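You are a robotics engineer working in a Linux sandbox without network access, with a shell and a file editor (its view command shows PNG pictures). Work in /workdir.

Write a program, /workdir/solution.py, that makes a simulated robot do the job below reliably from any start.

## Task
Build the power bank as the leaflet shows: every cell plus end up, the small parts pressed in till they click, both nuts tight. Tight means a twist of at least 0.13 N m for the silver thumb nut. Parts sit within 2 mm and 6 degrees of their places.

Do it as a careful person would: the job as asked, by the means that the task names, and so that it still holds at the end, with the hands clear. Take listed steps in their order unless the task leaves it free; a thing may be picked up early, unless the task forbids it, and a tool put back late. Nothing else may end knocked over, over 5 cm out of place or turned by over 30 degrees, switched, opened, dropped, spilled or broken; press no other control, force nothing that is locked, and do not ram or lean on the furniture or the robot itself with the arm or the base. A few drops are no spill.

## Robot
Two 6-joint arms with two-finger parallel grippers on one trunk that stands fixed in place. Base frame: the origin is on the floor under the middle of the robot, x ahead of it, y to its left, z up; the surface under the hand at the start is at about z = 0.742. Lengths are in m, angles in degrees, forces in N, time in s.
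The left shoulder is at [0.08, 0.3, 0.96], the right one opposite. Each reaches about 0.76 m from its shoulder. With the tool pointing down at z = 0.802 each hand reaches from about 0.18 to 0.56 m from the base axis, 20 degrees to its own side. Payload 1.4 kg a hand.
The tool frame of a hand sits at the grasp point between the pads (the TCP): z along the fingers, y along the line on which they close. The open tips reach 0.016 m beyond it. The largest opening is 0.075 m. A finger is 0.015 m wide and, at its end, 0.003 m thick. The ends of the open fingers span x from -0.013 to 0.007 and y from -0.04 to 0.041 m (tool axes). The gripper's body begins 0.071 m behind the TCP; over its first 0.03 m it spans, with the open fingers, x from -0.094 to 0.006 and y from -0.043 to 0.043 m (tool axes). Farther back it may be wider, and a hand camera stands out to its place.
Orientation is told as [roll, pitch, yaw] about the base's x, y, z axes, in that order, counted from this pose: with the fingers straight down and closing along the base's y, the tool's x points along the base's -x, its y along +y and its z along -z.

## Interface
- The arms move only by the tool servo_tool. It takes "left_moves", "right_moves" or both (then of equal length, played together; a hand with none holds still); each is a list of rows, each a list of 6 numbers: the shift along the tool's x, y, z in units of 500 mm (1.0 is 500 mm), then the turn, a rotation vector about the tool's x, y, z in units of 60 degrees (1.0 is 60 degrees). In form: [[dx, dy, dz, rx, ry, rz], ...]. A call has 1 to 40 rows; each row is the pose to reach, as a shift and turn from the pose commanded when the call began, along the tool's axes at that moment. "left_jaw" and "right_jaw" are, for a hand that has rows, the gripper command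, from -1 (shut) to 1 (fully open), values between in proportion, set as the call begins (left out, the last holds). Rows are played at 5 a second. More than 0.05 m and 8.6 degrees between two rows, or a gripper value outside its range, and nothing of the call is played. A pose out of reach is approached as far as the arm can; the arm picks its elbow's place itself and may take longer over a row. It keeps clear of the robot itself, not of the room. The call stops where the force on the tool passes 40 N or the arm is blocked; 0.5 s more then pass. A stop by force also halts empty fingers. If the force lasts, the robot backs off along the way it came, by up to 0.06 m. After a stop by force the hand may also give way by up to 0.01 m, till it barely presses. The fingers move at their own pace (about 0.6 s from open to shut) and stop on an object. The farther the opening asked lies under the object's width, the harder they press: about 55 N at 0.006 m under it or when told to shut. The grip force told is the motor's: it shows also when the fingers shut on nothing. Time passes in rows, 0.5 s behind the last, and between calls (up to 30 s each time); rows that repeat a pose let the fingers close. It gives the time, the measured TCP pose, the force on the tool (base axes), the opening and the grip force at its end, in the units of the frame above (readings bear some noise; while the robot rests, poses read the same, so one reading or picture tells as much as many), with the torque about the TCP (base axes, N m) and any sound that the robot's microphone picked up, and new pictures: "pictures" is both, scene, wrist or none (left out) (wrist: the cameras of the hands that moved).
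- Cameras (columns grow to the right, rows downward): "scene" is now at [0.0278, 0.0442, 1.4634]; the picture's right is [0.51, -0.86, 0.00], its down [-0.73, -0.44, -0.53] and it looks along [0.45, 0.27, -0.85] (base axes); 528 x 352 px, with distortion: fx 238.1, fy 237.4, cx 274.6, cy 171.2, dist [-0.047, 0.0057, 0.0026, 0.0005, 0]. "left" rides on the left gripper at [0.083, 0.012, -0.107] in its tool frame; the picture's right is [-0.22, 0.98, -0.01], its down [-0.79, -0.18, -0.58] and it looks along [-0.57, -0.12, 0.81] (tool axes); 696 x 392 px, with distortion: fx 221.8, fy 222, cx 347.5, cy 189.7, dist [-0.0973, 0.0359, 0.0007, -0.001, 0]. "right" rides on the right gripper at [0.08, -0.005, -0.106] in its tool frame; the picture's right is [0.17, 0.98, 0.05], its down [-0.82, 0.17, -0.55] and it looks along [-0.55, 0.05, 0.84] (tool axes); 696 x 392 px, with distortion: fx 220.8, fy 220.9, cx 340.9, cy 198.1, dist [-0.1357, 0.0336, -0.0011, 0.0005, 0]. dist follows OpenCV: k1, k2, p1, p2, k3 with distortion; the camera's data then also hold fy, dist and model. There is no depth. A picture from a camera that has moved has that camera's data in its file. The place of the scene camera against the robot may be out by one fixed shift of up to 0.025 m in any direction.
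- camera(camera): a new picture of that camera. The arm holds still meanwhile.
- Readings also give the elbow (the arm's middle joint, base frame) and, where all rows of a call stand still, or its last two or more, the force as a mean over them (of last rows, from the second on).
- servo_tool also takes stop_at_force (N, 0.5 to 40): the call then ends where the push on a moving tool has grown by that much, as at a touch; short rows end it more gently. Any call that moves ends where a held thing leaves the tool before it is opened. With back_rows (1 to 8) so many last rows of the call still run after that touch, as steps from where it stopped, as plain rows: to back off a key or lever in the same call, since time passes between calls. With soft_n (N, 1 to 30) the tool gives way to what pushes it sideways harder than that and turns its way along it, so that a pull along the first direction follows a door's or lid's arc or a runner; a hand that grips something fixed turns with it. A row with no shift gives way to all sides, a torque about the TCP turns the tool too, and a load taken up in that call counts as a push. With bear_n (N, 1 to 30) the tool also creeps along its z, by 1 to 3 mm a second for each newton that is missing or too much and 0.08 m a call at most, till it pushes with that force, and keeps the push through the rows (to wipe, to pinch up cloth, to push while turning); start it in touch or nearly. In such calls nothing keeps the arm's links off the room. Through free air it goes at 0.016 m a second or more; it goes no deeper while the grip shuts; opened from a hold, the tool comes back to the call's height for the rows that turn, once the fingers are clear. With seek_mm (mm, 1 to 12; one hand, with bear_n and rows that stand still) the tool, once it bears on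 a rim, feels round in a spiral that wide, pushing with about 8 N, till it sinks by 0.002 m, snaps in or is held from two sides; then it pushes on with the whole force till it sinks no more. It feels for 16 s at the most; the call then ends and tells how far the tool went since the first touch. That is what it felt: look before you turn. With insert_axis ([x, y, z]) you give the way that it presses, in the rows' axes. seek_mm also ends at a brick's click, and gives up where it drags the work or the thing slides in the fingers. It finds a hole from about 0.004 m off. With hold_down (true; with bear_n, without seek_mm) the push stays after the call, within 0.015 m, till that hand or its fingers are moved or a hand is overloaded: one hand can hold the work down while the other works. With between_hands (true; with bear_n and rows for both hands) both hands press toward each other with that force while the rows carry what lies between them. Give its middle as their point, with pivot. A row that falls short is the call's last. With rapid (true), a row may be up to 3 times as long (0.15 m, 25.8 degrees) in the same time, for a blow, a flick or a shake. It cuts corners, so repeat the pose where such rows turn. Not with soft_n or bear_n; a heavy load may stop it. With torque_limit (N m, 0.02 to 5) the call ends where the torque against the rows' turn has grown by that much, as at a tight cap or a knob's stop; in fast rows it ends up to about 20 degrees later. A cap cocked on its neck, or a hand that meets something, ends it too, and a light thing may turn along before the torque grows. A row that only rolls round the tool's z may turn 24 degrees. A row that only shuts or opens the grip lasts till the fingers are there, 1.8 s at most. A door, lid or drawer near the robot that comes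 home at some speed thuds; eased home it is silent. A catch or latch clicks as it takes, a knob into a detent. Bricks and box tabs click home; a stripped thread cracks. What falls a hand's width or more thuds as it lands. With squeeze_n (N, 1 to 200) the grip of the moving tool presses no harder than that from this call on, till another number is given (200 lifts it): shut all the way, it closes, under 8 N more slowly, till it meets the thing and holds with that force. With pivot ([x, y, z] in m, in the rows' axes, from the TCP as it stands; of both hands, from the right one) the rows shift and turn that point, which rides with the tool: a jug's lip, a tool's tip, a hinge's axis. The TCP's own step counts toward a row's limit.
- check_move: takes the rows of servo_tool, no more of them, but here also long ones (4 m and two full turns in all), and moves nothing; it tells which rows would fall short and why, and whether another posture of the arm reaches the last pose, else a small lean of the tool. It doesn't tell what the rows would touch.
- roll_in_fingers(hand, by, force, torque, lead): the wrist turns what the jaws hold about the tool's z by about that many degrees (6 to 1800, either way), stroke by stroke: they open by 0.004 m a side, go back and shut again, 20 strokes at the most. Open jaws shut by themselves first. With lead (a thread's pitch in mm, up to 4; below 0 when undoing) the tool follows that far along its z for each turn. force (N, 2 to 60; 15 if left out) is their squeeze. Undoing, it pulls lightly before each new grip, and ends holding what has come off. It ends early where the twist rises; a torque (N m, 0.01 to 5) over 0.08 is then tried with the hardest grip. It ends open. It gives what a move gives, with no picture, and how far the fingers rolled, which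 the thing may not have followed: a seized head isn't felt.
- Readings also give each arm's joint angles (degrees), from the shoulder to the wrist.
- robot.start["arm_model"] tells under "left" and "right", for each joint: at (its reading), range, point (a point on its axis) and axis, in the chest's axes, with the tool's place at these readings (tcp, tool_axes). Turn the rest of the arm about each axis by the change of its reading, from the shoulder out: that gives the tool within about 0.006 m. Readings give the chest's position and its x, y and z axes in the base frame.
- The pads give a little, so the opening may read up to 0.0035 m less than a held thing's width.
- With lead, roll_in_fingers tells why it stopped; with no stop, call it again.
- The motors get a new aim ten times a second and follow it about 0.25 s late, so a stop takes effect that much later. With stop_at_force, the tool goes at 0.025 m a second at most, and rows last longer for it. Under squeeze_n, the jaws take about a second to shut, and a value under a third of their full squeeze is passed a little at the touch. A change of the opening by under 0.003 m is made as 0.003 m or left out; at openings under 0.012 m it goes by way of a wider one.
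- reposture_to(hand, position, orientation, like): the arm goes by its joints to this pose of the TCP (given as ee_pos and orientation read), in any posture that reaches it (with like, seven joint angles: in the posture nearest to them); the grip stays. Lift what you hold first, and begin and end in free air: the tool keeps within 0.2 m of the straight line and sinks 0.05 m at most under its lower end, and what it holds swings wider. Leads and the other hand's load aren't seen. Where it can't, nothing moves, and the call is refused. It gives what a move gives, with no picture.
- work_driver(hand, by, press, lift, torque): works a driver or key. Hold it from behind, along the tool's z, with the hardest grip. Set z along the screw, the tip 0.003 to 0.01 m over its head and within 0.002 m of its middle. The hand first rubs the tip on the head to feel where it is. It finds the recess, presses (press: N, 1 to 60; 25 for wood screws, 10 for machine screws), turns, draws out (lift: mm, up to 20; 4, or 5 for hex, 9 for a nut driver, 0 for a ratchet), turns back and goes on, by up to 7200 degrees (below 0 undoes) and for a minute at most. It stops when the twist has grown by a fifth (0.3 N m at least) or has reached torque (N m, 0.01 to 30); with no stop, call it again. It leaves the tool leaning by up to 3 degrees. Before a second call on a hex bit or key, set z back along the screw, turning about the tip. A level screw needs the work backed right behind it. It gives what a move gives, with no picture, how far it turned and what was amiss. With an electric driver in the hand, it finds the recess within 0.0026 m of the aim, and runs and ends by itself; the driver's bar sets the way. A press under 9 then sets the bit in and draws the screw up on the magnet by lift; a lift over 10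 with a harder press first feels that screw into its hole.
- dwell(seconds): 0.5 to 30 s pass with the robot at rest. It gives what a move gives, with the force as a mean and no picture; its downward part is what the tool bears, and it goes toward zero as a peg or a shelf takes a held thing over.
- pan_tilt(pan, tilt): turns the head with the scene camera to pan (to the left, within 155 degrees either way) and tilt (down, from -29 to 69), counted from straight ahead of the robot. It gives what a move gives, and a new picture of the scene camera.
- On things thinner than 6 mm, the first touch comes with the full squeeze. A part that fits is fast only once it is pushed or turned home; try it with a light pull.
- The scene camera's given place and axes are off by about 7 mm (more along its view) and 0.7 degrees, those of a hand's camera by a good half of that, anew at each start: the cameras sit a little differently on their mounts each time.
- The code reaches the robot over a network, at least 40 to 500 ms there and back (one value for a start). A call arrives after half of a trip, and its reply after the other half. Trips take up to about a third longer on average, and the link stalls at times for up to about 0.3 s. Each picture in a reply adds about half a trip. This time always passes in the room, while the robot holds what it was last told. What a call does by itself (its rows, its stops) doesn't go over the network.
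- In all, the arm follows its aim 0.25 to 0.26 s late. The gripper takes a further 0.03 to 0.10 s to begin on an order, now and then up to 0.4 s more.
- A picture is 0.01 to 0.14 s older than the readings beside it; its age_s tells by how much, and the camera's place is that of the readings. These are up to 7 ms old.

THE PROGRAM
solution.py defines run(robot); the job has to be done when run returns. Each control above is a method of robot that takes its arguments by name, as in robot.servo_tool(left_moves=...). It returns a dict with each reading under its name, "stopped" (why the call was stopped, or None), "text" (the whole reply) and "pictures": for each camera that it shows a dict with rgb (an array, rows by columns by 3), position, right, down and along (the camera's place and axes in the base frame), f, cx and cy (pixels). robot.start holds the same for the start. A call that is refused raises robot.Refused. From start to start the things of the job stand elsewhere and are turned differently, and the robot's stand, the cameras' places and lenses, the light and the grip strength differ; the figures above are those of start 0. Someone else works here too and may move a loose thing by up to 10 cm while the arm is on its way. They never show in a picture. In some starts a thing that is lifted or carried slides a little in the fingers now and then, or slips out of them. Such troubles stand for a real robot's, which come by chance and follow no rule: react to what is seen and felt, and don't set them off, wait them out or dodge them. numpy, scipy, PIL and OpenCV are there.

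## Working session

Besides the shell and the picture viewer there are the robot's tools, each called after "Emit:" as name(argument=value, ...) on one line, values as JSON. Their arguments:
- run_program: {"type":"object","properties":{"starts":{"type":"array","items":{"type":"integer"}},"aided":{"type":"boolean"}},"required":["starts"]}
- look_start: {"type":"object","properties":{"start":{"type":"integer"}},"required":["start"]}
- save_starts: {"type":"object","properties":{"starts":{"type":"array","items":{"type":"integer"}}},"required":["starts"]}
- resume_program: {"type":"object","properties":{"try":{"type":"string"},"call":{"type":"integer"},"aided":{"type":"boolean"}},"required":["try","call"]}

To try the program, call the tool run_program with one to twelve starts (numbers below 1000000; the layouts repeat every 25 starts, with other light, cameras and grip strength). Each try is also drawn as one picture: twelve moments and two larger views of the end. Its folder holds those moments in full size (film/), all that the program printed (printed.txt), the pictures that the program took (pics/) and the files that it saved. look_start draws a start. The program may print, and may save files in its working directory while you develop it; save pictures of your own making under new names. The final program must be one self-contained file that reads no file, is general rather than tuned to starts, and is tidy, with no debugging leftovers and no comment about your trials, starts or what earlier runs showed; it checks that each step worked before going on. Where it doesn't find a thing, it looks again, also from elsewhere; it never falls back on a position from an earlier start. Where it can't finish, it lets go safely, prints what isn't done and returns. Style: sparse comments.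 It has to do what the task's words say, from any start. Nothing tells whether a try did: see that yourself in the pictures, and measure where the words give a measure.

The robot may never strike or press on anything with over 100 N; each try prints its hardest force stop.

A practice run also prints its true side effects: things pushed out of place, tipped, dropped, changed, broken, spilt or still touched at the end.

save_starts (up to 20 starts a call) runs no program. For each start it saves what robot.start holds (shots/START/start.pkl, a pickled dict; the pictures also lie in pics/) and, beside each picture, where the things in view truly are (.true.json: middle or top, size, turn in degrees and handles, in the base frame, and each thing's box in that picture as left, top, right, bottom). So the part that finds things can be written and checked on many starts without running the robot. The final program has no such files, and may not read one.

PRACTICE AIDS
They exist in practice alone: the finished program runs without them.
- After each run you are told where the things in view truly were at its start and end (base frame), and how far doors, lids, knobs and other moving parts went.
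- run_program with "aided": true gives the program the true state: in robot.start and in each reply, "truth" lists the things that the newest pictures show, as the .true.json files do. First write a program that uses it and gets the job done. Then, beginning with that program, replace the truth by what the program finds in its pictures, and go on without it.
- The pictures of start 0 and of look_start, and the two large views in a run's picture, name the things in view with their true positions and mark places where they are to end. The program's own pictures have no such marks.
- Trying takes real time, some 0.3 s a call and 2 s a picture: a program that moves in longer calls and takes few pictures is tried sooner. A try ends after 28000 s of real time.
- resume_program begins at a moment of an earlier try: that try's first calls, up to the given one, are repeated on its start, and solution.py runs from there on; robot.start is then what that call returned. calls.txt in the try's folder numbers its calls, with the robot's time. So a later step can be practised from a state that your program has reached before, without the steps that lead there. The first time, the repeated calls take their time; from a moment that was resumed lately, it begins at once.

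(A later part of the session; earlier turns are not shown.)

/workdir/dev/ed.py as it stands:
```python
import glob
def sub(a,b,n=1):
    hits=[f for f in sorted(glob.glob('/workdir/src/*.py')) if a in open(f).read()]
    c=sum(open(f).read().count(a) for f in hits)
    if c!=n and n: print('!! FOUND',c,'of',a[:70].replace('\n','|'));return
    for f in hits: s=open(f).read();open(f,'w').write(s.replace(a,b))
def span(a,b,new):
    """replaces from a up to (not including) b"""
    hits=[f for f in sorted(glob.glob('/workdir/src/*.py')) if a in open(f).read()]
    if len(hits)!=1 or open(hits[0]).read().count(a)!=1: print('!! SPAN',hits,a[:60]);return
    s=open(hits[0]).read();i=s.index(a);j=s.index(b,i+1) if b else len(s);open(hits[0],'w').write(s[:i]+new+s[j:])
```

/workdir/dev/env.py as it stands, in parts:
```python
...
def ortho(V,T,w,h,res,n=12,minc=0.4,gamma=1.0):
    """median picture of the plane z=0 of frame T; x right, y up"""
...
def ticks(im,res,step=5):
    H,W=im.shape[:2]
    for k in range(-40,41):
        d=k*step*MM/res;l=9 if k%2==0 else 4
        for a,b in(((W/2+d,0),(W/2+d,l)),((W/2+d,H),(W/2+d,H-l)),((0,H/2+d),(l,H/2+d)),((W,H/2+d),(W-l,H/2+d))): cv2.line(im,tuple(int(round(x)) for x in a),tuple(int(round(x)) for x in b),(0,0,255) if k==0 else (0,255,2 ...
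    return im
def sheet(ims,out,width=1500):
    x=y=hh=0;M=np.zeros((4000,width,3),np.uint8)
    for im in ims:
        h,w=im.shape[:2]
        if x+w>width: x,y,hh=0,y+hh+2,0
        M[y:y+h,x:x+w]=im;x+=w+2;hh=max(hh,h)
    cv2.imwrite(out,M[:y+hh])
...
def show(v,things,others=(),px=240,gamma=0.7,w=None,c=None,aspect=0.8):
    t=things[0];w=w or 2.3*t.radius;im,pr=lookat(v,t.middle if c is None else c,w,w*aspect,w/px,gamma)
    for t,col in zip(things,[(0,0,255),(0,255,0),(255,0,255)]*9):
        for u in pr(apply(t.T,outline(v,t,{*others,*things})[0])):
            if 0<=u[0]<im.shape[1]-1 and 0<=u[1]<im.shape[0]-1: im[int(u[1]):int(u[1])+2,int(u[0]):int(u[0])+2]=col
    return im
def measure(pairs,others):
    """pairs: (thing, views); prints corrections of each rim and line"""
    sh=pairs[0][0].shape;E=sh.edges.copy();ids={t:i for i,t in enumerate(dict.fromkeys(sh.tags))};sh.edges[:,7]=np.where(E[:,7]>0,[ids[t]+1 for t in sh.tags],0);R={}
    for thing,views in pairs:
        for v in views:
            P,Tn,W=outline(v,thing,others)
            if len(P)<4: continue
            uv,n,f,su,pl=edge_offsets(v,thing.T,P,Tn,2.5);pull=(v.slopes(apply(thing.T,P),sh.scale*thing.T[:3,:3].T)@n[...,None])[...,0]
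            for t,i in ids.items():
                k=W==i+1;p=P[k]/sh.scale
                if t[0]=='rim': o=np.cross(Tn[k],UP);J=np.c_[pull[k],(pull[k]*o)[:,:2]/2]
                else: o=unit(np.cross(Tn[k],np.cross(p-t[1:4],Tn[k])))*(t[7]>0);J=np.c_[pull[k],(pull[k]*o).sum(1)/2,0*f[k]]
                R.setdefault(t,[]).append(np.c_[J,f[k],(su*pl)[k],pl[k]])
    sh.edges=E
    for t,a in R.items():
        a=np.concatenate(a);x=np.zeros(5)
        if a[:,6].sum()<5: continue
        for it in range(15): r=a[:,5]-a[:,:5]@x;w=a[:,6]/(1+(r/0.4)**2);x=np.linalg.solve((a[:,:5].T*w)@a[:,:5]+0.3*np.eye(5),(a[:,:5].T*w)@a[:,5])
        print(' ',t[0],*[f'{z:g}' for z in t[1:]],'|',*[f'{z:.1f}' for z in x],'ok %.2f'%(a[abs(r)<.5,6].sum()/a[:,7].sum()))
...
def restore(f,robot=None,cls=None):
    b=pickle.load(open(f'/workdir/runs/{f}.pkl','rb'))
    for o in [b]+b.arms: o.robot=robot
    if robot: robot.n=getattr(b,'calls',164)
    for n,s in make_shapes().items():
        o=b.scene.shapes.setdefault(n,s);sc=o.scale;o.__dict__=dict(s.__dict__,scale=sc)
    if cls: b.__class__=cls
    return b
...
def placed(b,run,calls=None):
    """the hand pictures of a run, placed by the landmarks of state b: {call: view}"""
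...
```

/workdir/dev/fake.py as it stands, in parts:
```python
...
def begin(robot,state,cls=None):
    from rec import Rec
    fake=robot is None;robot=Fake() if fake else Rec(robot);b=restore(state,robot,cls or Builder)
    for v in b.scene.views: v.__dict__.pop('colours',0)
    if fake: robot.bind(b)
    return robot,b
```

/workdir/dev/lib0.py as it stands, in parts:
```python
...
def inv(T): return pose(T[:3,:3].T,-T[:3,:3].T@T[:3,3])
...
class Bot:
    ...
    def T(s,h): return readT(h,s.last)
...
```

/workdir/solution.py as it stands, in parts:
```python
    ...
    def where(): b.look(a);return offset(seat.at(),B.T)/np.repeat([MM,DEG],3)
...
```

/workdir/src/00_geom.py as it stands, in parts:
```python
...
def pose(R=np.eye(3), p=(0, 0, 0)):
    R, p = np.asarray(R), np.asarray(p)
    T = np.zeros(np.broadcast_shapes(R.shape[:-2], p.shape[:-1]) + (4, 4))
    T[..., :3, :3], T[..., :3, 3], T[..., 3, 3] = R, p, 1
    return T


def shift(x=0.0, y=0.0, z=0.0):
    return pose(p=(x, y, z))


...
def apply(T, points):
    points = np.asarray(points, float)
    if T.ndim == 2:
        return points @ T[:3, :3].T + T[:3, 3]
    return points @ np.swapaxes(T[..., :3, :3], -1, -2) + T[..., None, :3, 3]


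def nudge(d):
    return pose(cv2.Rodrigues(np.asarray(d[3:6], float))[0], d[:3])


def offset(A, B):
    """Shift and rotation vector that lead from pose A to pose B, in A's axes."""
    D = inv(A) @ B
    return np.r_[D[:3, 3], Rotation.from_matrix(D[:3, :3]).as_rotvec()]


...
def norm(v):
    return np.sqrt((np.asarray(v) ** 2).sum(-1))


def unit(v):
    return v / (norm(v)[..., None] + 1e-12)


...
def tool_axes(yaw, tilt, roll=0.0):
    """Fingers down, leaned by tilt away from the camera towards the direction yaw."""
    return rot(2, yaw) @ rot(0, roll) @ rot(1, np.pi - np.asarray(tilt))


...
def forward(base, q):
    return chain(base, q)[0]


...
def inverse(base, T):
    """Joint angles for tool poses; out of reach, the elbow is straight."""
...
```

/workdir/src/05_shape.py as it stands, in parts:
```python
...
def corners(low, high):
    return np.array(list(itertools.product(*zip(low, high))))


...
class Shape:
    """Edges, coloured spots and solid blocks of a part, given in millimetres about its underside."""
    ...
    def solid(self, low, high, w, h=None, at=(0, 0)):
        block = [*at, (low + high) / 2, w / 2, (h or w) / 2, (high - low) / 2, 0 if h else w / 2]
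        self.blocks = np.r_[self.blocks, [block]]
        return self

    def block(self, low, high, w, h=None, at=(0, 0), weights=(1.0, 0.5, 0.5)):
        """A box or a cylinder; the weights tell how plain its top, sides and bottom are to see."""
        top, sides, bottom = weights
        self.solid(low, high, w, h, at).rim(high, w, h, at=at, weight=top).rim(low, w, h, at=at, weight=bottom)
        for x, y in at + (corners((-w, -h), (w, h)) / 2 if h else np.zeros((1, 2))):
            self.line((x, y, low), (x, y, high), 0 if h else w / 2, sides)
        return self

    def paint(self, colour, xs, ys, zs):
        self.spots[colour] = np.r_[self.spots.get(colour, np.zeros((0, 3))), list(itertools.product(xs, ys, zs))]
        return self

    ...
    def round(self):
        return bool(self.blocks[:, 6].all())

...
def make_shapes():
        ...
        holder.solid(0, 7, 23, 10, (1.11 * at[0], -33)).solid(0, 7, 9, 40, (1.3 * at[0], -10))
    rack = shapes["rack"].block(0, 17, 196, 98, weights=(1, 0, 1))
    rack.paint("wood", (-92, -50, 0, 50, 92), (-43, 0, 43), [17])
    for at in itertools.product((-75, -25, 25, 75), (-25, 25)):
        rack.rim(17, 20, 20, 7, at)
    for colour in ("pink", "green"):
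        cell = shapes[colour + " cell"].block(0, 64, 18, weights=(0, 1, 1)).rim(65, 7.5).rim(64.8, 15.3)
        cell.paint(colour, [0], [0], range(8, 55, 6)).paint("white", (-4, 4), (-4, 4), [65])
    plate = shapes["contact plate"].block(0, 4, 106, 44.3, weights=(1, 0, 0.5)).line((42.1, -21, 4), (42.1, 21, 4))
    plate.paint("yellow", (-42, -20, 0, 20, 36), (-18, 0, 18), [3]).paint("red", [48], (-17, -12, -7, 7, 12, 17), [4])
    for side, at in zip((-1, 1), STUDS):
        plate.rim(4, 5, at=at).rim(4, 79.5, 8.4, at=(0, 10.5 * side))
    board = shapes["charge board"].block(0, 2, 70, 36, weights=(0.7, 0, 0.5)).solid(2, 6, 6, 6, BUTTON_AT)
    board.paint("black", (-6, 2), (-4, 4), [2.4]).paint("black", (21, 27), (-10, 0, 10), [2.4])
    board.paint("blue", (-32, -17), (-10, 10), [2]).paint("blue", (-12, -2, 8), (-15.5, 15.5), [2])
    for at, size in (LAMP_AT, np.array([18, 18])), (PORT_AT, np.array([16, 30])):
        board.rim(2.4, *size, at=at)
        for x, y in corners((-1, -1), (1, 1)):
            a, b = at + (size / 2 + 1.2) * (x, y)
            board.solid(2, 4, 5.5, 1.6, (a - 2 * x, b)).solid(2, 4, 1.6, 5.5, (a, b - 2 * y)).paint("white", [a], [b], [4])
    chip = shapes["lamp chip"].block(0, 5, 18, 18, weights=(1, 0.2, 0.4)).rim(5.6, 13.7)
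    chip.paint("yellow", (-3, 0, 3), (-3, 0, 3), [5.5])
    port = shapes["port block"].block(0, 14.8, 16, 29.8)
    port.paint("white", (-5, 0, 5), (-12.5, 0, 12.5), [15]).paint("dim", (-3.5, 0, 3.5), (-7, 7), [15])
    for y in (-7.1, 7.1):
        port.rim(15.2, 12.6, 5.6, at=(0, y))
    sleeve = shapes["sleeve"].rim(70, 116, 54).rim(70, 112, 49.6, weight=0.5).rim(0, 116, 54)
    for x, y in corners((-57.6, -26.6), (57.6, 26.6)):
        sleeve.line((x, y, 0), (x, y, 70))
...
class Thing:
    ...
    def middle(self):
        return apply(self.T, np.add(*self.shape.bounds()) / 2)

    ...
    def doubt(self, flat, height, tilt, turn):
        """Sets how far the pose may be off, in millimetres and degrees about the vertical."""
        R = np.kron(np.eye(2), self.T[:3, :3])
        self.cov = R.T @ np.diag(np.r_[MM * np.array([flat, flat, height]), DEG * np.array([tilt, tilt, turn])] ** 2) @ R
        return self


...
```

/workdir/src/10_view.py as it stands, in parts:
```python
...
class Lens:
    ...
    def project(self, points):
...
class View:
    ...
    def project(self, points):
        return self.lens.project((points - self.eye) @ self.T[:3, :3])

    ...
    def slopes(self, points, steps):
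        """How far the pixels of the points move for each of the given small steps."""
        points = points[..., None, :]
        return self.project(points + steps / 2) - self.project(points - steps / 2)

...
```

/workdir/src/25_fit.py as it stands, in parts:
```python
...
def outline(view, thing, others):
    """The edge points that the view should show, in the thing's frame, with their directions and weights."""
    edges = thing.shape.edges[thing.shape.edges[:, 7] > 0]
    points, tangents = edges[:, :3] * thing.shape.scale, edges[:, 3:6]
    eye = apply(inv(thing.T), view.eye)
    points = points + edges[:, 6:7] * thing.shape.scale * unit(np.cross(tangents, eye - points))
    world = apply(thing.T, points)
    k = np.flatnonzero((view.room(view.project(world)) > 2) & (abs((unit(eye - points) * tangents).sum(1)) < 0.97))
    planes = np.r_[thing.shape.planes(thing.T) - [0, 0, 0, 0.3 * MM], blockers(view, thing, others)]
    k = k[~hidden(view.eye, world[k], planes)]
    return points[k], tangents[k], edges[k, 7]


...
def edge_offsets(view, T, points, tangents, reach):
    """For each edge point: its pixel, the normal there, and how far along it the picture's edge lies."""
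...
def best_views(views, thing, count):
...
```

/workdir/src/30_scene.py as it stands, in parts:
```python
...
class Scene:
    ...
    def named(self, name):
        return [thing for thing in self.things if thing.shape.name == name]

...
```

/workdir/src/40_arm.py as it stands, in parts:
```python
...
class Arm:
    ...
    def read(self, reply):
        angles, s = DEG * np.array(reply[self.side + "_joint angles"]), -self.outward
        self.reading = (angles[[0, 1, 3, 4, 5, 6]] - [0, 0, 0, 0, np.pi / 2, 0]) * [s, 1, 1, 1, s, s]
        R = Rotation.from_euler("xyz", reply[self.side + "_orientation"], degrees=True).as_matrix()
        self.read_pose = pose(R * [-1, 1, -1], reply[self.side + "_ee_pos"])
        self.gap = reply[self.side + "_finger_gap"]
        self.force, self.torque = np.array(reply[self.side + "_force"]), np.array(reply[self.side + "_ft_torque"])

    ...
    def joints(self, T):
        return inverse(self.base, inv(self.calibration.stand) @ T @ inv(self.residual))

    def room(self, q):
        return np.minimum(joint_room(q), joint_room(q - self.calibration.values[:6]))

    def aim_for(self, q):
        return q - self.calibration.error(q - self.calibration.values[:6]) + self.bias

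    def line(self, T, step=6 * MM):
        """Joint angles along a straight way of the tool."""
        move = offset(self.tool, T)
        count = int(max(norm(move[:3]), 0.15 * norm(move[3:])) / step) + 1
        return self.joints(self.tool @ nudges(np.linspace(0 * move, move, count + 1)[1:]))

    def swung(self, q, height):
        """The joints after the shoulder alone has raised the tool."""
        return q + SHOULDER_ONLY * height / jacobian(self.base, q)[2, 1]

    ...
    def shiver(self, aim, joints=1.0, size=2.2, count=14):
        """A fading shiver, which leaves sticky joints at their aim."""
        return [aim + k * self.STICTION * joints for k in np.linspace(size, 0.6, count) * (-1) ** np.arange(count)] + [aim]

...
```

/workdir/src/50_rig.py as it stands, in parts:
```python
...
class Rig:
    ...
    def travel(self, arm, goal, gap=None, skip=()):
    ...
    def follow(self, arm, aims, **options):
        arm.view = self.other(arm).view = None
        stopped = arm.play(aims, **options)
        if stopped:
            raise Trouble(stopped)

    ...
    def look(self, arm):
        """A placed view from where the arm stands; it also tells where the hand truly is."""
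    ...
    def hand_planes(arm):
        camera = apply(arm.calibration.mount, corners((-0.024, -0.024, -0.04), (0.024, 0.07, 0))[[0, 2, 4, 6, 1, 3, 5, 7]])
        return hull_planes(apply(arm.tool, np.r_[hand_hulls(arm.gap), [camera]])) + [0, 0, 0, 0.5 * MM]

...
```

Emit:
resume_program(try="023_start8", call=435, aided=true)

```text
start 8: the program ran to its end; ended at 941 s after 47 calls; force stops 0; side effects: pb board is still touched; picture: runs/028_start8/film.png
truly, at the start (base frame, m): pink round cell middle [0.51, 0.075, 0.782], turned -61.0 degrees; pink round cell middle [0.47, 0.046, 0.782], turned 116.0 degrees; pink round cell middle [0.481, 0.116, 0.782], turned -127.0 degrees; pink round cell middle [0.43, 0.017, 0.782], turned 120.0 degrees; green round cell middle [0.551, 0.105, 0.782], turned 103.0 degrees; green round cell middle [0.4, 0.057, 0.782], turned 96.0 degrees; green round cell middle [0.661, 0.178, 0.777], turned -135.0 degrees; green round cell middle [0.441, 0.086, 0.782], turned -55.0 degrees; teal case sleeve middle [0.647, 0.036, 0.78], turned -39.0 degrees; yellow contact plate middle [0.448, -0.35, 0.758], turned 30.0 degrees; black top plate middle [0.598, -0.185, 0.759], turned -141.0 degrees; blue charge board middle [0.4, -0.287, 0.758], turned -132.0 degrees; white port block middle [0.27, -0.231, 0.752], turned 150.0 degrees; square lamp chip middle [0.331, -0.384, 0.758], turned 53.0 degrees; silver thumb nut middle [0.374, 0.0, 0.751], turned 23.0 degrees; silver thumb nut middle [0.391, -0.139, 0.751], turned 63.0 degrees
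truly, at the end (base frame, m): pink round cell middle [0.497, -0.136, 0.789], turned 153.0 degrees; pink round cell middle [0.471, -0.168, 0.789], turned -141.0 degrees; pink round cell middle [0.51, -0.119, 0.789], turned 108.0 degrees; green round cell middle [0.467, -0.139, 0.789], turned 0.0 degrees; green round cell middle [0.494, -0.106, 0.789], turned 90.0 degrees; green round cell middle [0.454, -0.156, 0.789], turned 152.0 degrees; green round cell middle [0.48, -0.122, 0.789], turned -75.0 degrees; teal case sleeve middle [0.647, 0.036, 0.78], turned -39.0 degrees; yellow contact plate middle [0.483, -0.137, 0.824], turned -128.0 degrees; black top plate middle [0.598, -0.185, 0.759], turned -141.0 degrees; blue charge board middle [0.484, -0.138, 0.837], turned -129.0 degrees; white port block middle [0.27, -0.231, 0.752], turned 150.0 degrees; silver thumb nut middle [0.374, 0.0, 0.751], turned 23.0 degrees; silver thumb nut middle [0.391, -0.139, 0.751], turned 63.0 degrees; white lamp dome middle [0.388, -0.095, 0.754], turned -4.0 degrees; red push button middle [0.499, -0.238, 0.752], turned -12.0 degrees
  seen [-0.1 -0.1  0.3] 0.73 87
  gap 34.8 35.6
SAVED held call 446
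before [ 1.1  0.8  3.9 -0.4  0.1  0.3] [481 -138 832 z827-836 T3 y-129]
None | time: 863.1 left_ee_pos: [0.3823, -0.0375, 0.8267] left_orientation: [17.9, 6.5, -131.4] left_force: [-1.4, 1.9, 0.4] left_mean force: [-1.18, 2.21, 0.59] left_ft_torque: [0.0, 0.03, 0.05] left_finger_gap: 0.0309 left_gripper_force: 0.0 left_joint angles: [55.2, 38.0, 0.0, 93.7, 32.2, 100.2, -78.7] left_elbow: [0.164, 0.15, 1.16
after [-0.8  1.   0.8  1.   2.1 -0.5] [-1.8 -1.8  9.8] [482 -137 830 z826-834 T2 y-130]
cmd was [ -6.   -1.1 -31.4]
before [-1.2  0.4  4.4  0.1 -0.2 -0.1] [483 -136 833 z829-836 T0 y-130]
None | time: 898.1 left_ee_pos: [0.3823, -0.0375, 0.8267] left_orientation: [17.9, 6.5, -131.4] left_force: [-0.8, 1.7, 0.0] left_mean force: [-1.19, 2.13, 0.56] left_ft_torque: [-0.01, 0.07, 0.02] left_finger_gap: 0.0309 left_gripper_force: 0.0 left_joint angles: [55.2, 38.0, 0.0, 93.7, 32.2, 100.2, -78.7] left_elbow: [0.164, 0.15, 1.
after [-4.6  1.4  1.1  1.3  3.2 -0.5] [-2.5 -0.1 10.9] [486 -134 830 z826-835 T2 y-130]
cmd was [ -8.3  -3.5 -32.4]
before [ 0.5 -0.2  4.3 -0.1 -0.3  0. ] [482 -137 832 z829-836 T0 y-128]
None | time: 932.9 left_ee_pos: [0.3823, -0.0375, 0.8267] left_orientation: [17.9, 6.5, -131.4] left_force: [-1.2, 2.7, 0.8] left_mean force: [-1.17, 2.12, 0.59] left_ft_torque: [0.03, 0.06, -0.01] left_finger_gap: 0.0309 left_gripper_force: 0.1 left_joint angles: [55.2, 38.0, 0.0, 93.7, 32.2, 100.2, -78.7] left_elbow: [0.164, 0.15, 1.
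after [-4.3  2.5  1.9  1.2  2.8 -0.4] [ 3.   0.1 11.4] [487 -135 831 z827-834 T1 y-129]
cmd was [ -6.7  -3.7 -33.5]
```

```bash
cd /workdir && python - <<'E'
import json
L=[json.loads(l) for l in open('/workdir/runs/028_start8/log.jsonl')]
for p,d in zip(L,L[1:]):
    if 'seek_mm' in d['kw']: print(d['time'],[l for l in d['text'].split('\n') if not l.startswith(('left_','right_','chest','head'))])
E
```

```text
863.1 ['time: 863.1', "right joints allow a turn about the tool's z of: [150.0, -90.0]", 'the right tool went since the first touch: [-0.0001, 0.0009, -0.0015]']
898.1 ['time: 898.1', "right joints allow a turn about the tool's z of: [150.0, -90.0]", 'the right tool went since the first touch: [0.0, 0.0003, 0.0001]']
932.9 ['time: 932.9', "right joints allow a turn about the tool's z of: [150.0, -90.0]", 'the right tool went since the first touch: [-0.0002, 0.0003, -0.0002]']
```

View /workdir/v/a.png

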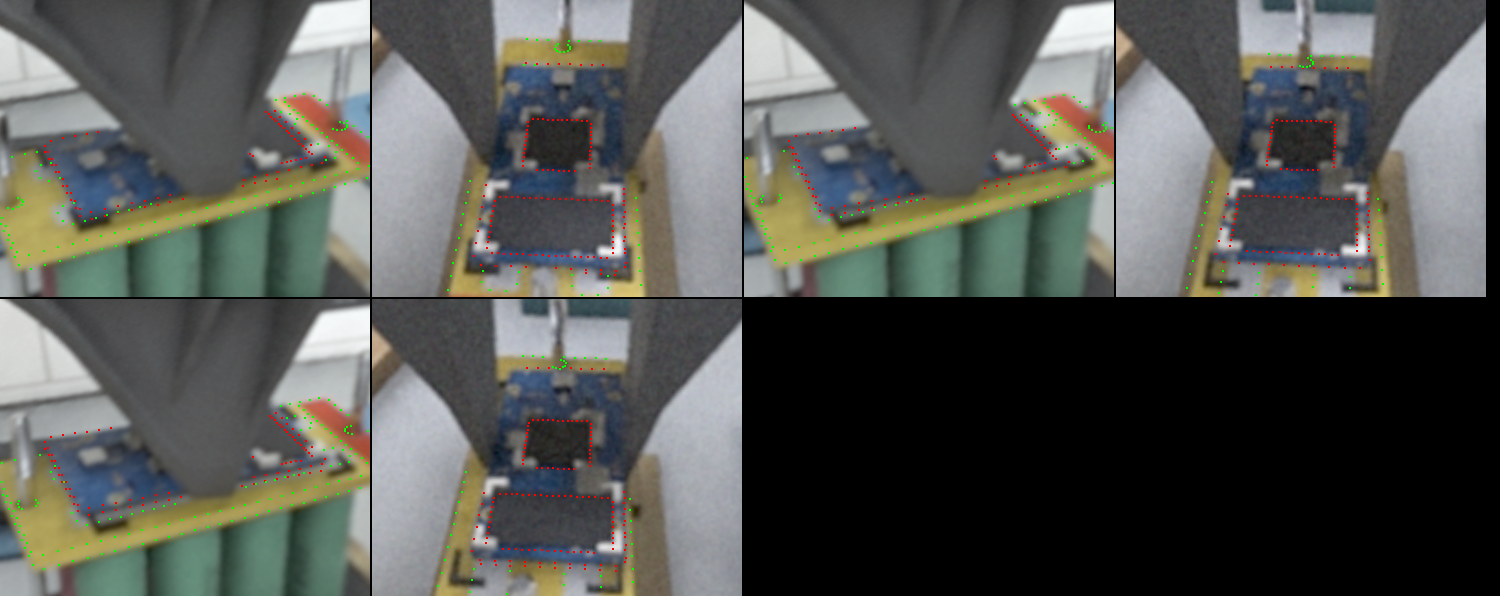

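```bash
cd /workdir && python - <<'E'
import sys; sys.path.insert(0,'/workdir/dev')
from env import *
b=restore('016_start8/s1',None,Builder);sc=b.scene;N=lambda n:sc.named(n)[0];K=N('contact plate');B=N('charge board')
V=list(placed(b,'023_start8',range(376,386)).values())+list(placed(b,'028_start8',range(435,440)).values())+list(placed(b,'024_start8',[47,49,51]).values())
ims=[]
def close(t,n): return sorted([v for v in V+sc.views if v.room(v.project(t.middle[None]))[0]>3],key=lambda v:norm(v.eye-t.middle)/unit(v.eye-t.middle)[2])[:n]
for t,z,w,h in((K,6,.09,.05),(B,4,.08,.05)):
    for v in close(t,2):
        fit([t.doubt(2,.1,.1,1)],[v]);print(t,norm(v.eye-t.middle),unit(v.eye-t.middle)@t.T[:3,:3])
        res=.00012;im=ticks(ortho([v],t.T@shift(z=z*t.shape.scale),w,h,res,1,gamma=.7),res);H,W=im.shape[:2]
        for (cx,sx,sy) in ([(0,70,36)] if t is K else [(-2,18,18),(24,16,30)]):
            k=t.shape.scale/res;cv2.rectangle(im,(round(W/2+(cx-sx/2)*k),round(H/2-sy/2*k)),(round(W/2+(cx+sx/2)*k),round(H/2+sy/2*k)),(0,0,255))
        ims.append(im)
sheet(ims,'v/a.png',1510)
E
```

```text
contact plate 0.14193184029606212 [0.5  0.42 0.76]
contact plate 0.14378711989048587 [0.49 0.43 0.75]
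charge board 0.13323053886992256 [-0.55  0.27  0.79]
charge board 0.13383399307433014 [-0.56  0.25  0.79]/workdir/dev/env.py:41: RuntimeWarning: Mean of empty slice
  return (255*np.clip(np.nan_to_num(np.nanmean(S,0))/255,0,1)**gamma).astype(np.uint8)[...,::-1].copy()
```

View /workdir/v/a.png

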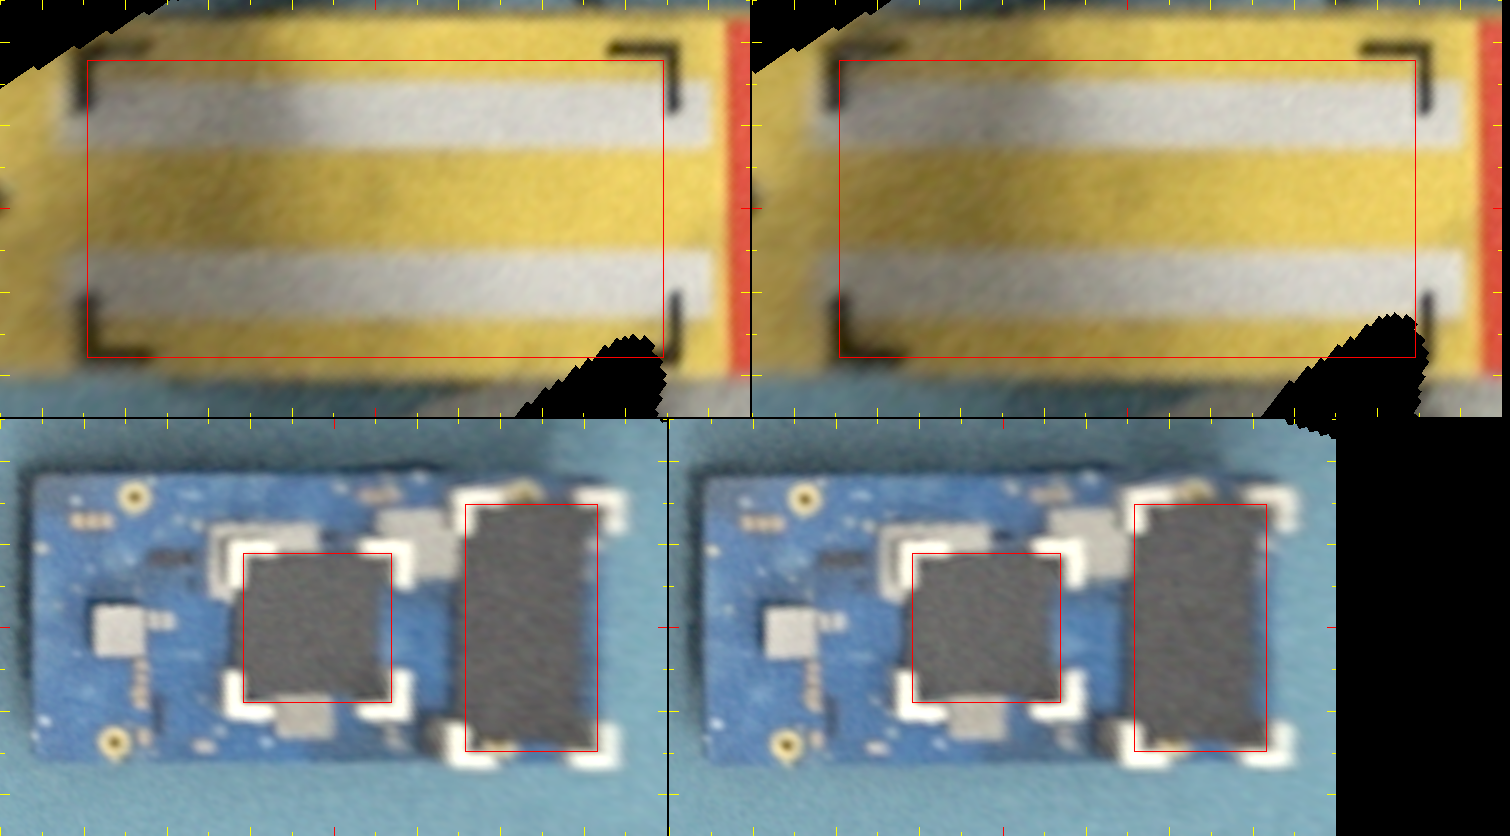

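```bash
cd /workdir && python - <<'E'
import sys; sys.path.insert(0,'/workdir/dev')
from ed import *
sub('''    def paint(self, colour''','''    def slab(self, low, high, w, h, at=(0, 0)):
        """A thin box that shows by its outline alone; a weight below zero counts on the far side only."""
        return self.solid(low, high, w, h, at).rim(high, w, h, at=at, weight=-1).rim(low, w, h, at=at)

    def guides(self, low, high, w, h, length, at=(0, 0)):
        for x, y in corners((-1, -1), (1, 1)):
            a, b, back = at[0] + x * (w / 2 + 1.2), at[1] + y * (h / 2 + 1.2), length / 2 - 0.6
            self.slab(low, high, length, 1.2, (a - back * x, b)).slab(low, high, 1.2, length, (a, b - back * y))
        return self

    def paint(self, colour''')
sub('''    for side, at in zip((-1, 1), STUDS):
        plate''','''    plate.guides(4, 6, 70, 36, 8.4)
    for side, at in zip((-1, 1), STUDS):
        plate''')
sub('''.block(0, 2, 70, 36, weights=(0.7, 0, 0.5)).solid(2, 6, 6, 6, BUTTON_AT)''','''.slab(0, 2, 70, 36).solid(2, 6, 6, 6, BUTTON_AT).rim(6, 6, 6, at=BUTTON_AT)''')
span('''        board.rim(2.4, *size, at=at)''','''    chip = shapes''','''        board.rim(2.4, *size, at=at).guides(2, 4, *size, 5.6, at)
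        board.paint("white", *(at + (size / 2 + 1.2) * [[-1], [1]]).T, [4])
''')
sub('''    edges = thing.shape.edges[thing.shape.edges[:, 7] > 0]
    points, tangents = edges[:, :3] * thing.shape.scale, edges[:, 3:6]
    eye = apply(inv(thing.T), view.eye)
''','''    edges, eye = thing.shape.edges, apply(inv(thing.T), view.eye)
    far_side = np.cross(edges[:, 3:6], eye - edges[:, :3] * thing.shape.scale)[:, 2] > 0
    edges = edges[(edges[:, 7] > 0) | (edges[:, 7] < 0) & far_side]
    points, tangents = edges[:, :3] * thing.shape.scale, edges[:, 3:6]
''')
sub("return points[k], tangents[k], edges[k, 7]","return points[k], tangents[k], abs(edges[k, 7])")
s=open('/workdir/dev/env.py').read().replace("np.where(E[:,7]>0,[ids[t]+1 for t in sh.tags],0)","np.sign(E[:,7])*[ids[t]+1 for t in sh.tags]");open('/workdir/dev/env.py','w').write(s)
E
cat > dev/t5.py <<'E'
from env import *
b=restore('028_start8/held',None,Builder);sc=b.scene;N=lambda n:sc.named(n)[0];K=N('contact plate');B=N('charge board');a=b.arms[1]
V=[x.view for x in b.arms];T0=[t.T for t in(B,K,*V)];U=np.repeat([MM,DEG],3)
print([v.support for v in V])
for i in range(8):
    for t,T in zip((B,K,*V),T0): t.T=T
    if i: B.T=B.T@nudge(RANDOM.normal(size=6)*U*[1,.5,1,.5,2,.5]);K.T=K.T@nudge(RANDOM.normal(size=6)*U*[.7,.7,0,0,0,.5])
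    for _ in range(2): fit([B.doubt(1.5,1.5,2,1),K.doubt(.7,.3,.15,.7)],V,sc.things,loose_views=True)
    print(offset(K.T,B.T)/U,round(B.agreement,2),round(K.agreement,2))
sheet([show(v,[B,K],sc.things,740,w=.11,aspect=.7) for v in V],'/workdir/v/a.png')
E
cd dev && python t5.py
```

```text
[np.float64(33.746118008992354), np.float64(61.49979508371883)]
[-0.78  0.94 14.54 -0.46 -0.2   0.07] 0.51 0.73
[-0.85  0.92 14.57 -0.32 -0.25  0.11] 0.51 0.73
[-2.29  0.6  12.57 -6.97  0.9   1.2 ] 0.47 0.75
[-0.76  0.95 14.54 -0.39 -0.25  0.07] 0.52 0.73
[-0.28  0.98 15.13  2.18 -2.89  0.41] 0.6 0.74
[ 0.18  0.97 14.87  1.67 -2.21  0.17] 0.53 0.74
[-1.03  1.07 15.37  2.19  0.91  0.12] 0.54 0.74
[-0.21  1.   15.12  1.73 -2.79  0.39] 0.59 0.74
```

View /workdir/v/a.png

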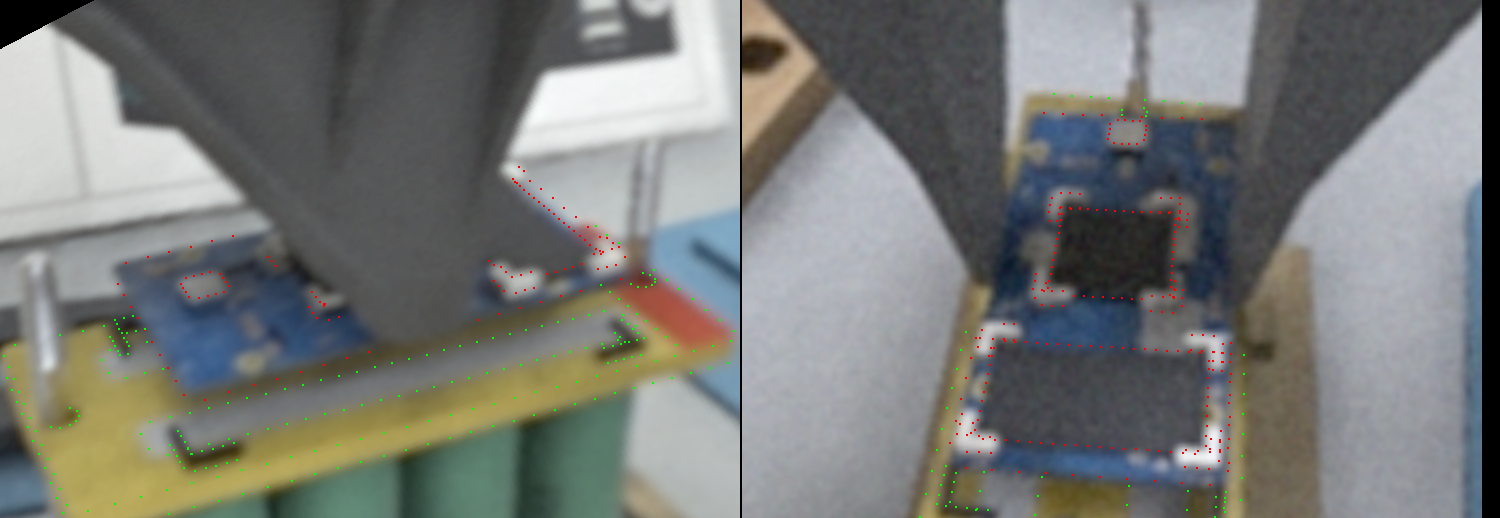

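```bash
cd /workdir && cat > dev/refit.py <<'E'
from env import *
def refit(build,P,groups,others,rounds=8,sig=1.0):
    """groups: (thing, views, free); fits the named dimensions P"""
    names=list(P);p=np.array([P[n] for n in names],float);p0=p.copy();sh=groups[0][0].shape;scale=sh.scale;n=len(p)
    def make(p): s=build(Shape(sh.name),**dict(zip(names,p)));s.scale=scale;return s
    for it in range(rounds):
        s=make(p);E=s.edges.copy();D=[]
        for e in np.eye(n):
            for eps in(1e-6,-1e-6):
                o=make(p+eps*e).edges
                if o.shape==E.shape: D.append((o-E)[:,[0,1,2,6]]/eps);break
            else: D.append(0*E[:,:4])
        D=np.array(D);s.edges[:,7]=np.sign(E[:,7])*(1+np.arange(len(E)));reach=3 if it<3 else 2
        allv=list(dict.fromkeys(v for g in groups for v in g[1]));size=n+6*len(groups)+3*len(allv)
        H=np.diag(np.r_[np.full(n,sig**-2),np.tile(np.repeat([2*MM,2*DEG],3)**-2.,len(groups)),np.full(3*len(allv),(.05*DEG)**-2)]);g=np.zeros(size);g[:n]=(p-p0)/sig**2;ok=[0,0]
        for i,(t,views) in enumerate(groups):
            t.shape=s
            for v in views:
                Q,Tn,W=outline(v,t,others)
                if len(Q)<4: continue
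                k=W.astype(int)-1;uv,nn,f,su,pl=edge_offsets(v,t.T,Q,Tn,reach);X=apply(t.T,Q);pw=(v.slopes(X,MM*np.eye(3))@nn[...,None])[...,0]/MM;pull=pw@t.T[:3,:3]
                side=unit(np.cross(Tn,apply(inv(t.T),v.eye)-Q))
                J=np.zeros((len(Q),size));J[:,:n]=((D[:,k,:3]+D[:,k,3:]*side)*pull).sum(-1).T*scale;J[:,n+6*i:n+6*i+6]=np.c_[pull,np.cross(Q,pull)];j=n+6*len(groups)+3*allv.index(v)
                J[:,j:j+3]=-np.cross(X-v.eye,pw)@v.T[:3,:3]
                w=abs(E[k,7])*su*pl/(1+(3*f/reach)**2)/.3**2;H+=(J.T*w)@J;g-=(J.T*w)@f;ok[0]+=(pl*(su>0)*(abs(f)<.8)).sum();ok[1]+=pl.sum()
        d=-np.linalg.solve(H,g);p+=d[:n]
        for i,(t,_) in enumerate(groups): t.T=t.T@nudge(d[n+6*i:n+6*i+6])
        for v,r in zip(allv,d[n+6*len(groups):].reshape(-1,3)): v.T=v.T@nudge(np.r_[0,0,0,r])
    sd=np.sqrt(np.diag(np.linalg.inv(H)));print(sh.name,' '.join(f'{a}={x:.2f}({e:.2f})' for a,x,e in zip(names,p,sd)),'ok %.2f'%(ok[0]/ok[1]))
    for t,_ in groups: t.shape=make(p)
def with_hands(b,run,calls):
    V=placed(b,run,calls)
    for n,v in V.items():
        o=[w for m,w in sorted(V.items(),key=lambda i:abs(i[0]-n)) if w.side!=v.side]
        if o:
            class A: tool=o[0].tool;gap=o[0].gap;calibration=o[0].calibration
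            v.hands=Rig.hand_planes(A)
    return V
E
cat > dev/t6.py <<'E'
from refit import *
import copy
G={'charge board':[],'contact plate':[]}
b=restore('016_start8/s1',None,Builder);sc=b.scene;N=lambda n:sc.named(n)[0]
V=list(placed(b,'023_start8',range(376,381)).values())+list(placed(b,'028_start8',range(435,438)).values())+list(placed(b,'024_start8',[47]).values())+list(placed(b,'026_start8',[47,51]).values())
for n in G: G[n].append((N(n),best_views(V+sc.views,N(n),10)))
b=restore('028_start8/held',None,Builder);sc=b.scene
for n in G: G[n].append((N(n),[x.view for x in b.arms]))
B=N('charge board')
b=restore('023_start8/cont',None,Builder);sc=b.scene
G['contact plate'].append((N('contact plate'),list(with_hands(b,'023_start8',range(430,436)).values())[-2:]))
b=restore('027_start8/cha',None,Builder);sc=b.scene
G['charge board'].append((N('charge board'),[x.view for x in b.arms]))
def board(s,w,h,t,pad,g,sw,sx,ss,lx,px,lw,pw,ph,gl,c):
    s.slab(2-t,2,w,h).solid(2,sw,ss,ss,(sx,0)).rim(sw,ss,ss,at=(sx,0))
    for at,a,o in((lx,0),(lw,lw),(18+c,18+c)),((px,0),(pw,ph),(16+c,30+c)): s.rim(pad,*a,at=at).guides(2,g,*o,gl,at)
    return s
refit(board,dict(w=70.01,h=36.01,t=1.6,pad=2.3,g=3.6,sw=6,sx=-26,ss=6.01,lx=-2,px=24,lw=18.01,pw=16.01,ph=30.01,gl=5.6,c=0),G['charge board'],[],12)
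def plate(s,w,h,t,g,gw,gh,gl,sw,sh,sy,rx,hole,hx):
    s.slab(4-t,4,w,h).line((rx,-21,4),(rx,21,4)).guides(4,g,gw,gh,gl)
    for k in(-1,1): s.rim(4,hole,at=(k*hx,0)).rim(4,sw,sh,at=(0,sy*k))
    return s
refit(plate,dict(w=106,h=44.3,t=4,g=5.6,gw=70,gh=36,gl=8.4,sw=79.5,sh=8.4,sy=10.5,rx=42.1,hole=5,hx=49),G['contact plate'],[B,sc.holder],12)
sheet([show(v,[t],[B],370,w=.1,aspect=.65) for n in G for t,vs in G[n] for v in vs[:2]],'/workdir/v/a.png')
E
cd dev && python t6.py
```

```text
charge board w=69.91(0.10) h=35.76(0.07) t=1.10(0.10) pad=2.53(0.06) g=4.17(0.06) sw=5.19(0.06) sx=-25.97(0.05) ss=6.21(0.04) lx=-1.82(0.05) px=24.40(0.05) lw=18.08(0.04) pw=16.59(0.05) ph=30.46(0.07) gl=5.60(1.00) c=1.88(0.05) ok 0.71
contact plate w=106.36(0.06) h=44.32(0.05) t=3.88(0.05) g=5.98(0.07) gw=69.85(0.07) gh=35.58(0.08) gl=8.40(1.00) sw=80.98(0.12) sh=8.60(0.03) sy=10.56(0.02) rx=42.41(0.04) hole=5.02(0.05) hx=49.32(0.04) ok 0.89
```

View /workdir/v/a.png

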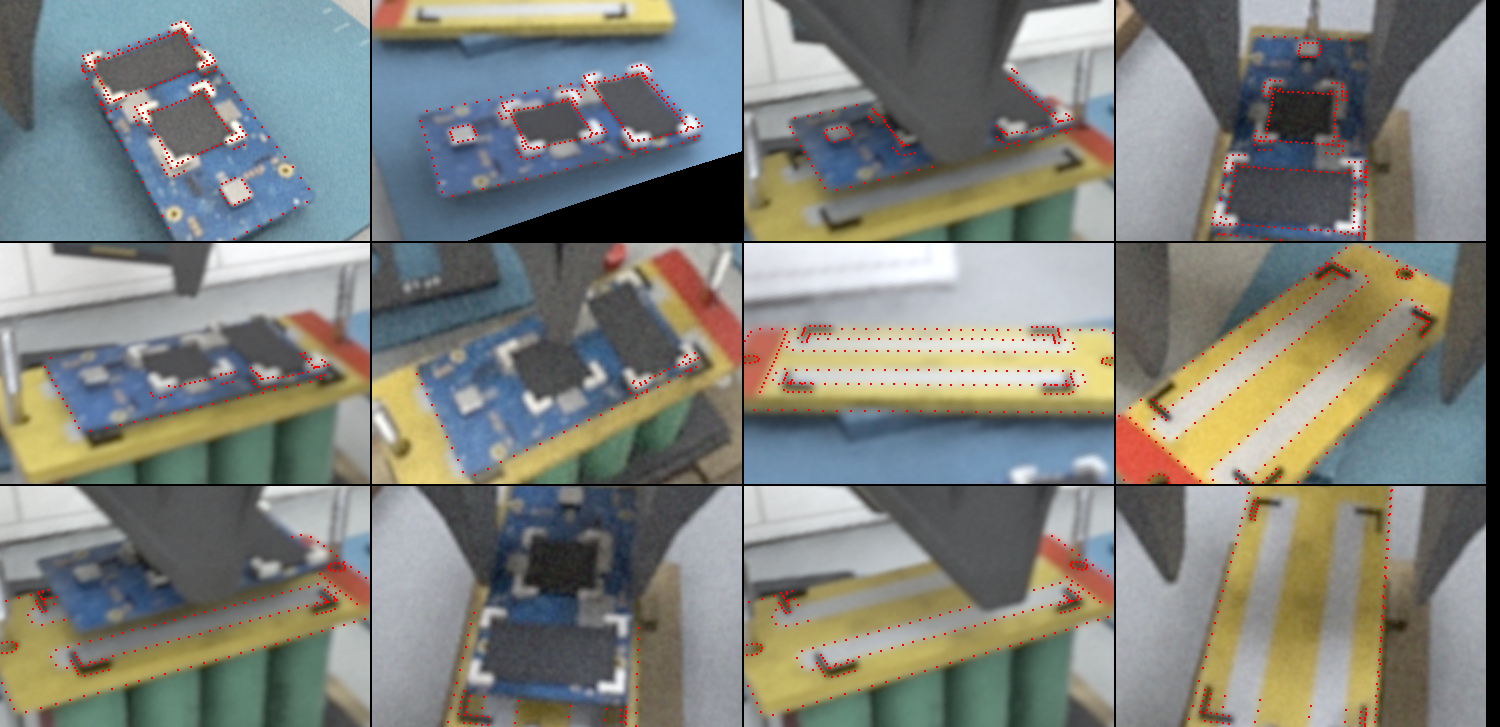

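```bash
cd /workdir && python - <<'E'
import sys; sys.path.insert(0,'/workdir/dev')
from ed import *
span('''    def guides(self''','''    def paint(self''','''    def guides(self, low, high, w, h, length, wall, at=(0, 0)):
        for x, y in corners((-0.5, -0.5), (0.5, 0.5)):
            a, b, back = at[0] + x * (w + 1 + wall), at[1] + y * (h + 1 + wall), length - wall
            self.slab(low, high, length, wall, (a - back * x, b)).slab(low, high, wall, length, (a, b - back * y))
        return self

''')
span('''    plate = shapes["contact plate"]''','''    chip = shapes''','''    plate = shapes["contact plate"].slab(0, 4, 106, 44.2).guides(4, 6, 70, 36, 8.4, 1.2).line((42.2, -21, 4), (42.2, 21, 4))
    plate.paint("yellow", (-42, -20, 0, 20, 36), (-18, 0, 18), [3]).paint("red", [48], (-17, -12, -7, 7, 12, 17), [4])
    for side, at in zip((-1, 1), STUDS):
        plate.rim(4, 5, at=at).rim(4, 80.5, 8.5, at=(0, 10.5 * side))
    board = shapes["charge board"].slab(0, 1.3, 69.8, 35.8).solid(1.3, 4.4, 6, 6, BUTTON_AT).rim(4.4, 6.2, 6.2, at=BUTTON_AT)
    board.paint("black", (-6, 2), (-4, 4), [1.7]).paint("black", (21, 27), (-10, 0, 10), [1.7])
    board.paint("blue", (-32, -17), (-10, 10), [1.5]).paint("blue", (-12, -2, 8), (-15.5, 15.5), [1.5])
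    for at, size in (LAMP_AT, np.array([18, 18])), (PORT_AT, np.array([16.3, 30.2])):
        board.rim(1.7, *size, at=at).guides(1.3, 3.3, *size, 6.4, 2, at)
        board.paint("white", *(at + (size / 2 + 1.4) * [[-1], [1]]).T, [3.3])
''')
E
cat > solution.py <<'E'
import sys; sys.path.insert(0,'/workdir/dev')
from fake import *
import env
np.set_printoptions(precision=2)
def run(robot):
    env.trace=lambda *a:str(a[0]).strip() in('miss','gauge') or print(*a)
    robot,b=begin(robot,'016_start8/s1');sc=b.scene;H=sc.holder;a=b.arms[1]
    T=pose(tool_axes(50*DEG,15*DEG),H.T[:3,3]+[0,0,.13]);b.travel(a,a.joints(T));b.follow(a,a.shiver(a.aim_for(a.joints(T))))
    def true(): v=b.look(a);return inverse(a.base,inv(a.calibration.stand)@v.tool),inverse(a.base,a.read_pose),v.tool
    R={}
    def trial(name,d,aims):
        q0,r0,T0=true();want=(a.calibration.stand@forward(a.base,q0+d))[:3,3]
        b.follow(a,aims);q1,r1,T1=true();R.setdefault(name,[]).append(np.r_[d/DEG,(q1-q0-d)/DEG,(r1-r0-d)/DEG,(T1[:3,3]-want)/MM,(a.aim-r1)/DEG])
    for i in range(10):
        d=RANDOM.normal(0,.2*DEG,6)*WRIST_ONLY;trial('shiver',d,a.shiver(a.aim+d,WRIST_ONLY))
    for i in range(10):
        d=RANDOM.normal(0,.2*DEG,6)*WRIST_ONLY;n=a.aim+d;trial('slowshiver',d,[x for x in a.shiver(n,WRIST_ONLY,1.5,16) for _ in(0,1)])
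    for i in range(12):
        d=RANDOM.normal(0,.2*DEG,6)*WRIST_ONLY;n=a.aim+d;S=a.STICTION*WRIST_ONLY;D=a.DRAG*WRIST_ONLY
        trial('oneway',d,[n-2*S]*3+list(np.linspace(n-S/2,n+D,5))+[n+D]*3+[n]*2)
    for i in range(14):
        d=RANDOM.normal(0,.2*DEG,6)*WRIST_ONLY;n=np.where(WRIST_ONLY,inverse(a.base,a.read_pose)+d,a.aim);D=a.DRAG*np.sign(d)
        trial('direct',d,[n+D]*4+[n]*2)
    for i in range(8):
        b.follow(a,a.shiver(a.aim_for(a.joints(T))));d=a.swung(a.q,-.004)-a.q
        trial('down',d,list(np.linspace(a.aim,a.aim+d+a.DRAG*SHOULDER_ONLY,8)))
    for k,v in R.items(): v=np.array(v)[1:];print(k,'true',v[:,6:12].std(0),'read',v[:,12:18].std(0),'mm',v[:,18:21].mean(0),v[:,18:21].std(0))
    pickle.dump(R,open('R.pkl','wb'))
if __name__=='__main__': os.chdir('/tmp');run(None)
E
python solution.py 2>&1 | cut -c1-150 | tail -1; cd dev; python t5.py
```

```text
down true [0. 0. 0. 0. 0. 0.] read [0. 0. 0. 0. 0. 0.] mm [-1.16 -0.5  -6.71] [0. 0. 0.]
[np.float64(33.746118008992354), np.float64(61.49979508371883)]
[-0.87  0.91 14.81  0.92  0.6  -0.01] 0.6 0.8
[-0.83  0.97 14.89  0.74  0.44  0.06] 0.6 0.8
[-2.91  0.59 12.75  1.68 -1.34 -0.01] 0.48 0.81
[-0.89  0.87 14.74  0.94  0.81 -0.06] 0.59 0.8
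[-0.86  0.96 14.93  0.67  0.37  0.09] 0.6 0.81
[ 1.36  1.   15.37  0.65 -0.82  0.1 ] 0.4 0.81
[-0.85  0.96 14.89  0.74  0.51  0.06] 0.6 0.8
[-0.19  1.04 15.73  0.77 -1.89  0.15] 0.55 0.82
```

Emit:
resume_program(try="016_start8", call=45)

```text
start 8: the program ran to its end; ended at 323 s after 127 calls; force stops 0; side effects: none; picture: runs/029_start8/film.png
truly, at the start (base frame, m): pink round cell middle [0.51, 0.075, 0.782], turned -61.0 degrees; pink round cell middle [0.47, 0.046, 0.782], turned 116.0 degrees; pink round cell middle [0.481, 0.116, 0.782], turned -127.0 degrees; pink round cell middle [0.43, 0.017, 0.782], turned 120.0 degrees; green round cell middle [0.551, 0.105, 0.782], turned 103.0 degrees; green round cell middle [0.4, 0.057, 0.782], turned 96.0 degrees; green round cell middle [0.661, 0.178, 0.777], turned -135.0 degrees; green round cell middle [0.441, 0.086, 0.782], turned -55.0 degrees; teal case sleeve middle [0.647, 0.036, 0.78], turned -39.0 degrees; yellow contact plate middle [0.448, -0.35, 0.758], turned 30.0 degrees; black top plate middle [0.598, -0.185, 0.759], turned -141.0 degrees; blue charge board middle [0.4, -0.287, 0.758], turned -132.0 degrees; white port block middle [0.27, -0.231, 0.752], turned 150.0 degrees; square lamp chip middle [0.331, -0.384, 0.758], turned 53.0 degrees; silver thumb nut middle [0.374, 0.0, 0.751], turned 23.0 degrees; silver thumb nut middle [0.391, -0.139, 0.751], turned 63.0 degrees
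truly, at the end (base frame, m): pink round cell middle [0.51, 0.075, 0.782], turned -61.0 degrees; pink round cell middle [0.47, 0.046, 0.782], turned 116.0 degrees; pink round cell middle [0.481, 0.116, 0.782], turned -127.0 degrees; pink round cell middle [0.43, 0.017, 0.782], turned 120.0 degrees; green round cell middle [0.551, 0.105, 0.782], turned 103.0 degrees; green round cell middle [0.4, 0.057, 0.782], turned 96.0 degrees; green round cell middle [0.661, 0.178, 0.777], turned -135.0 degrees; green round cell middle [0.441, 0.086, 0.782], turned -55.0 degrees; teal case sleeve middle [0.647, 0.036, 0.78], turned -39.0 degrees; yellow contact plate middle [0.448, -0.35, 0.758], turned 30.0 degrees; black top plate middle [0.598, -0.185, 0.759], turned -141.0 degrees; blue charge board middle [0.4, -0.287, 0.758], turned -132.0 degrees; white port block middle [0.27, -0.231, 0.752], turned 150.0 degrees; silver thumb nut middle [0.374, 0.0, 0.751], turned 23.0 degrees; silver thumb nut middle [0.391, -0.139, 0.751], turned 63.0 degrees; white lamp dome middle [0.388, -0.095, 0.754], turned -4.0 degrees
shiver true [0.01 0.02 0.08 0.1  0.11 0.11] read [0.05 0.07 0.14 0.16 0.08 0.12] mm [-0.06 -0.15 -0.03] [0.45 0.32 0.33]
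slowshiver true [0.01 0.02 0.17 0.24 0.14 0.12] read [0.04 0.04 0.19 0.24 0.14 0.13] mm [-0.02  0.05  0.06] [1.3  0.82 0.88]
oneway true [0.02 0.02 0.09 0.29 0.15 0.13] read [0.08 0.06 0.14 0.33 0.16 0.13] mm [-0.02  0.02 -0.04] [1.06 0.57 0.36]
direct true [0.01 0.01 0.17 0.27 0.12 0.14] read [0.04 0.05 0.16 0.21 0.11 0.14] mm [-0.3  -0.21 -0.01] [0.59 0.34 0.73]
down true [0.01 0.24 0.09 0.15 0.03 0.01] read [0.05 0.25 0.13 0.21 0.06 0.03] mm [-0.16 -0.09  0.58] [0.69 0.37 1.58]
```

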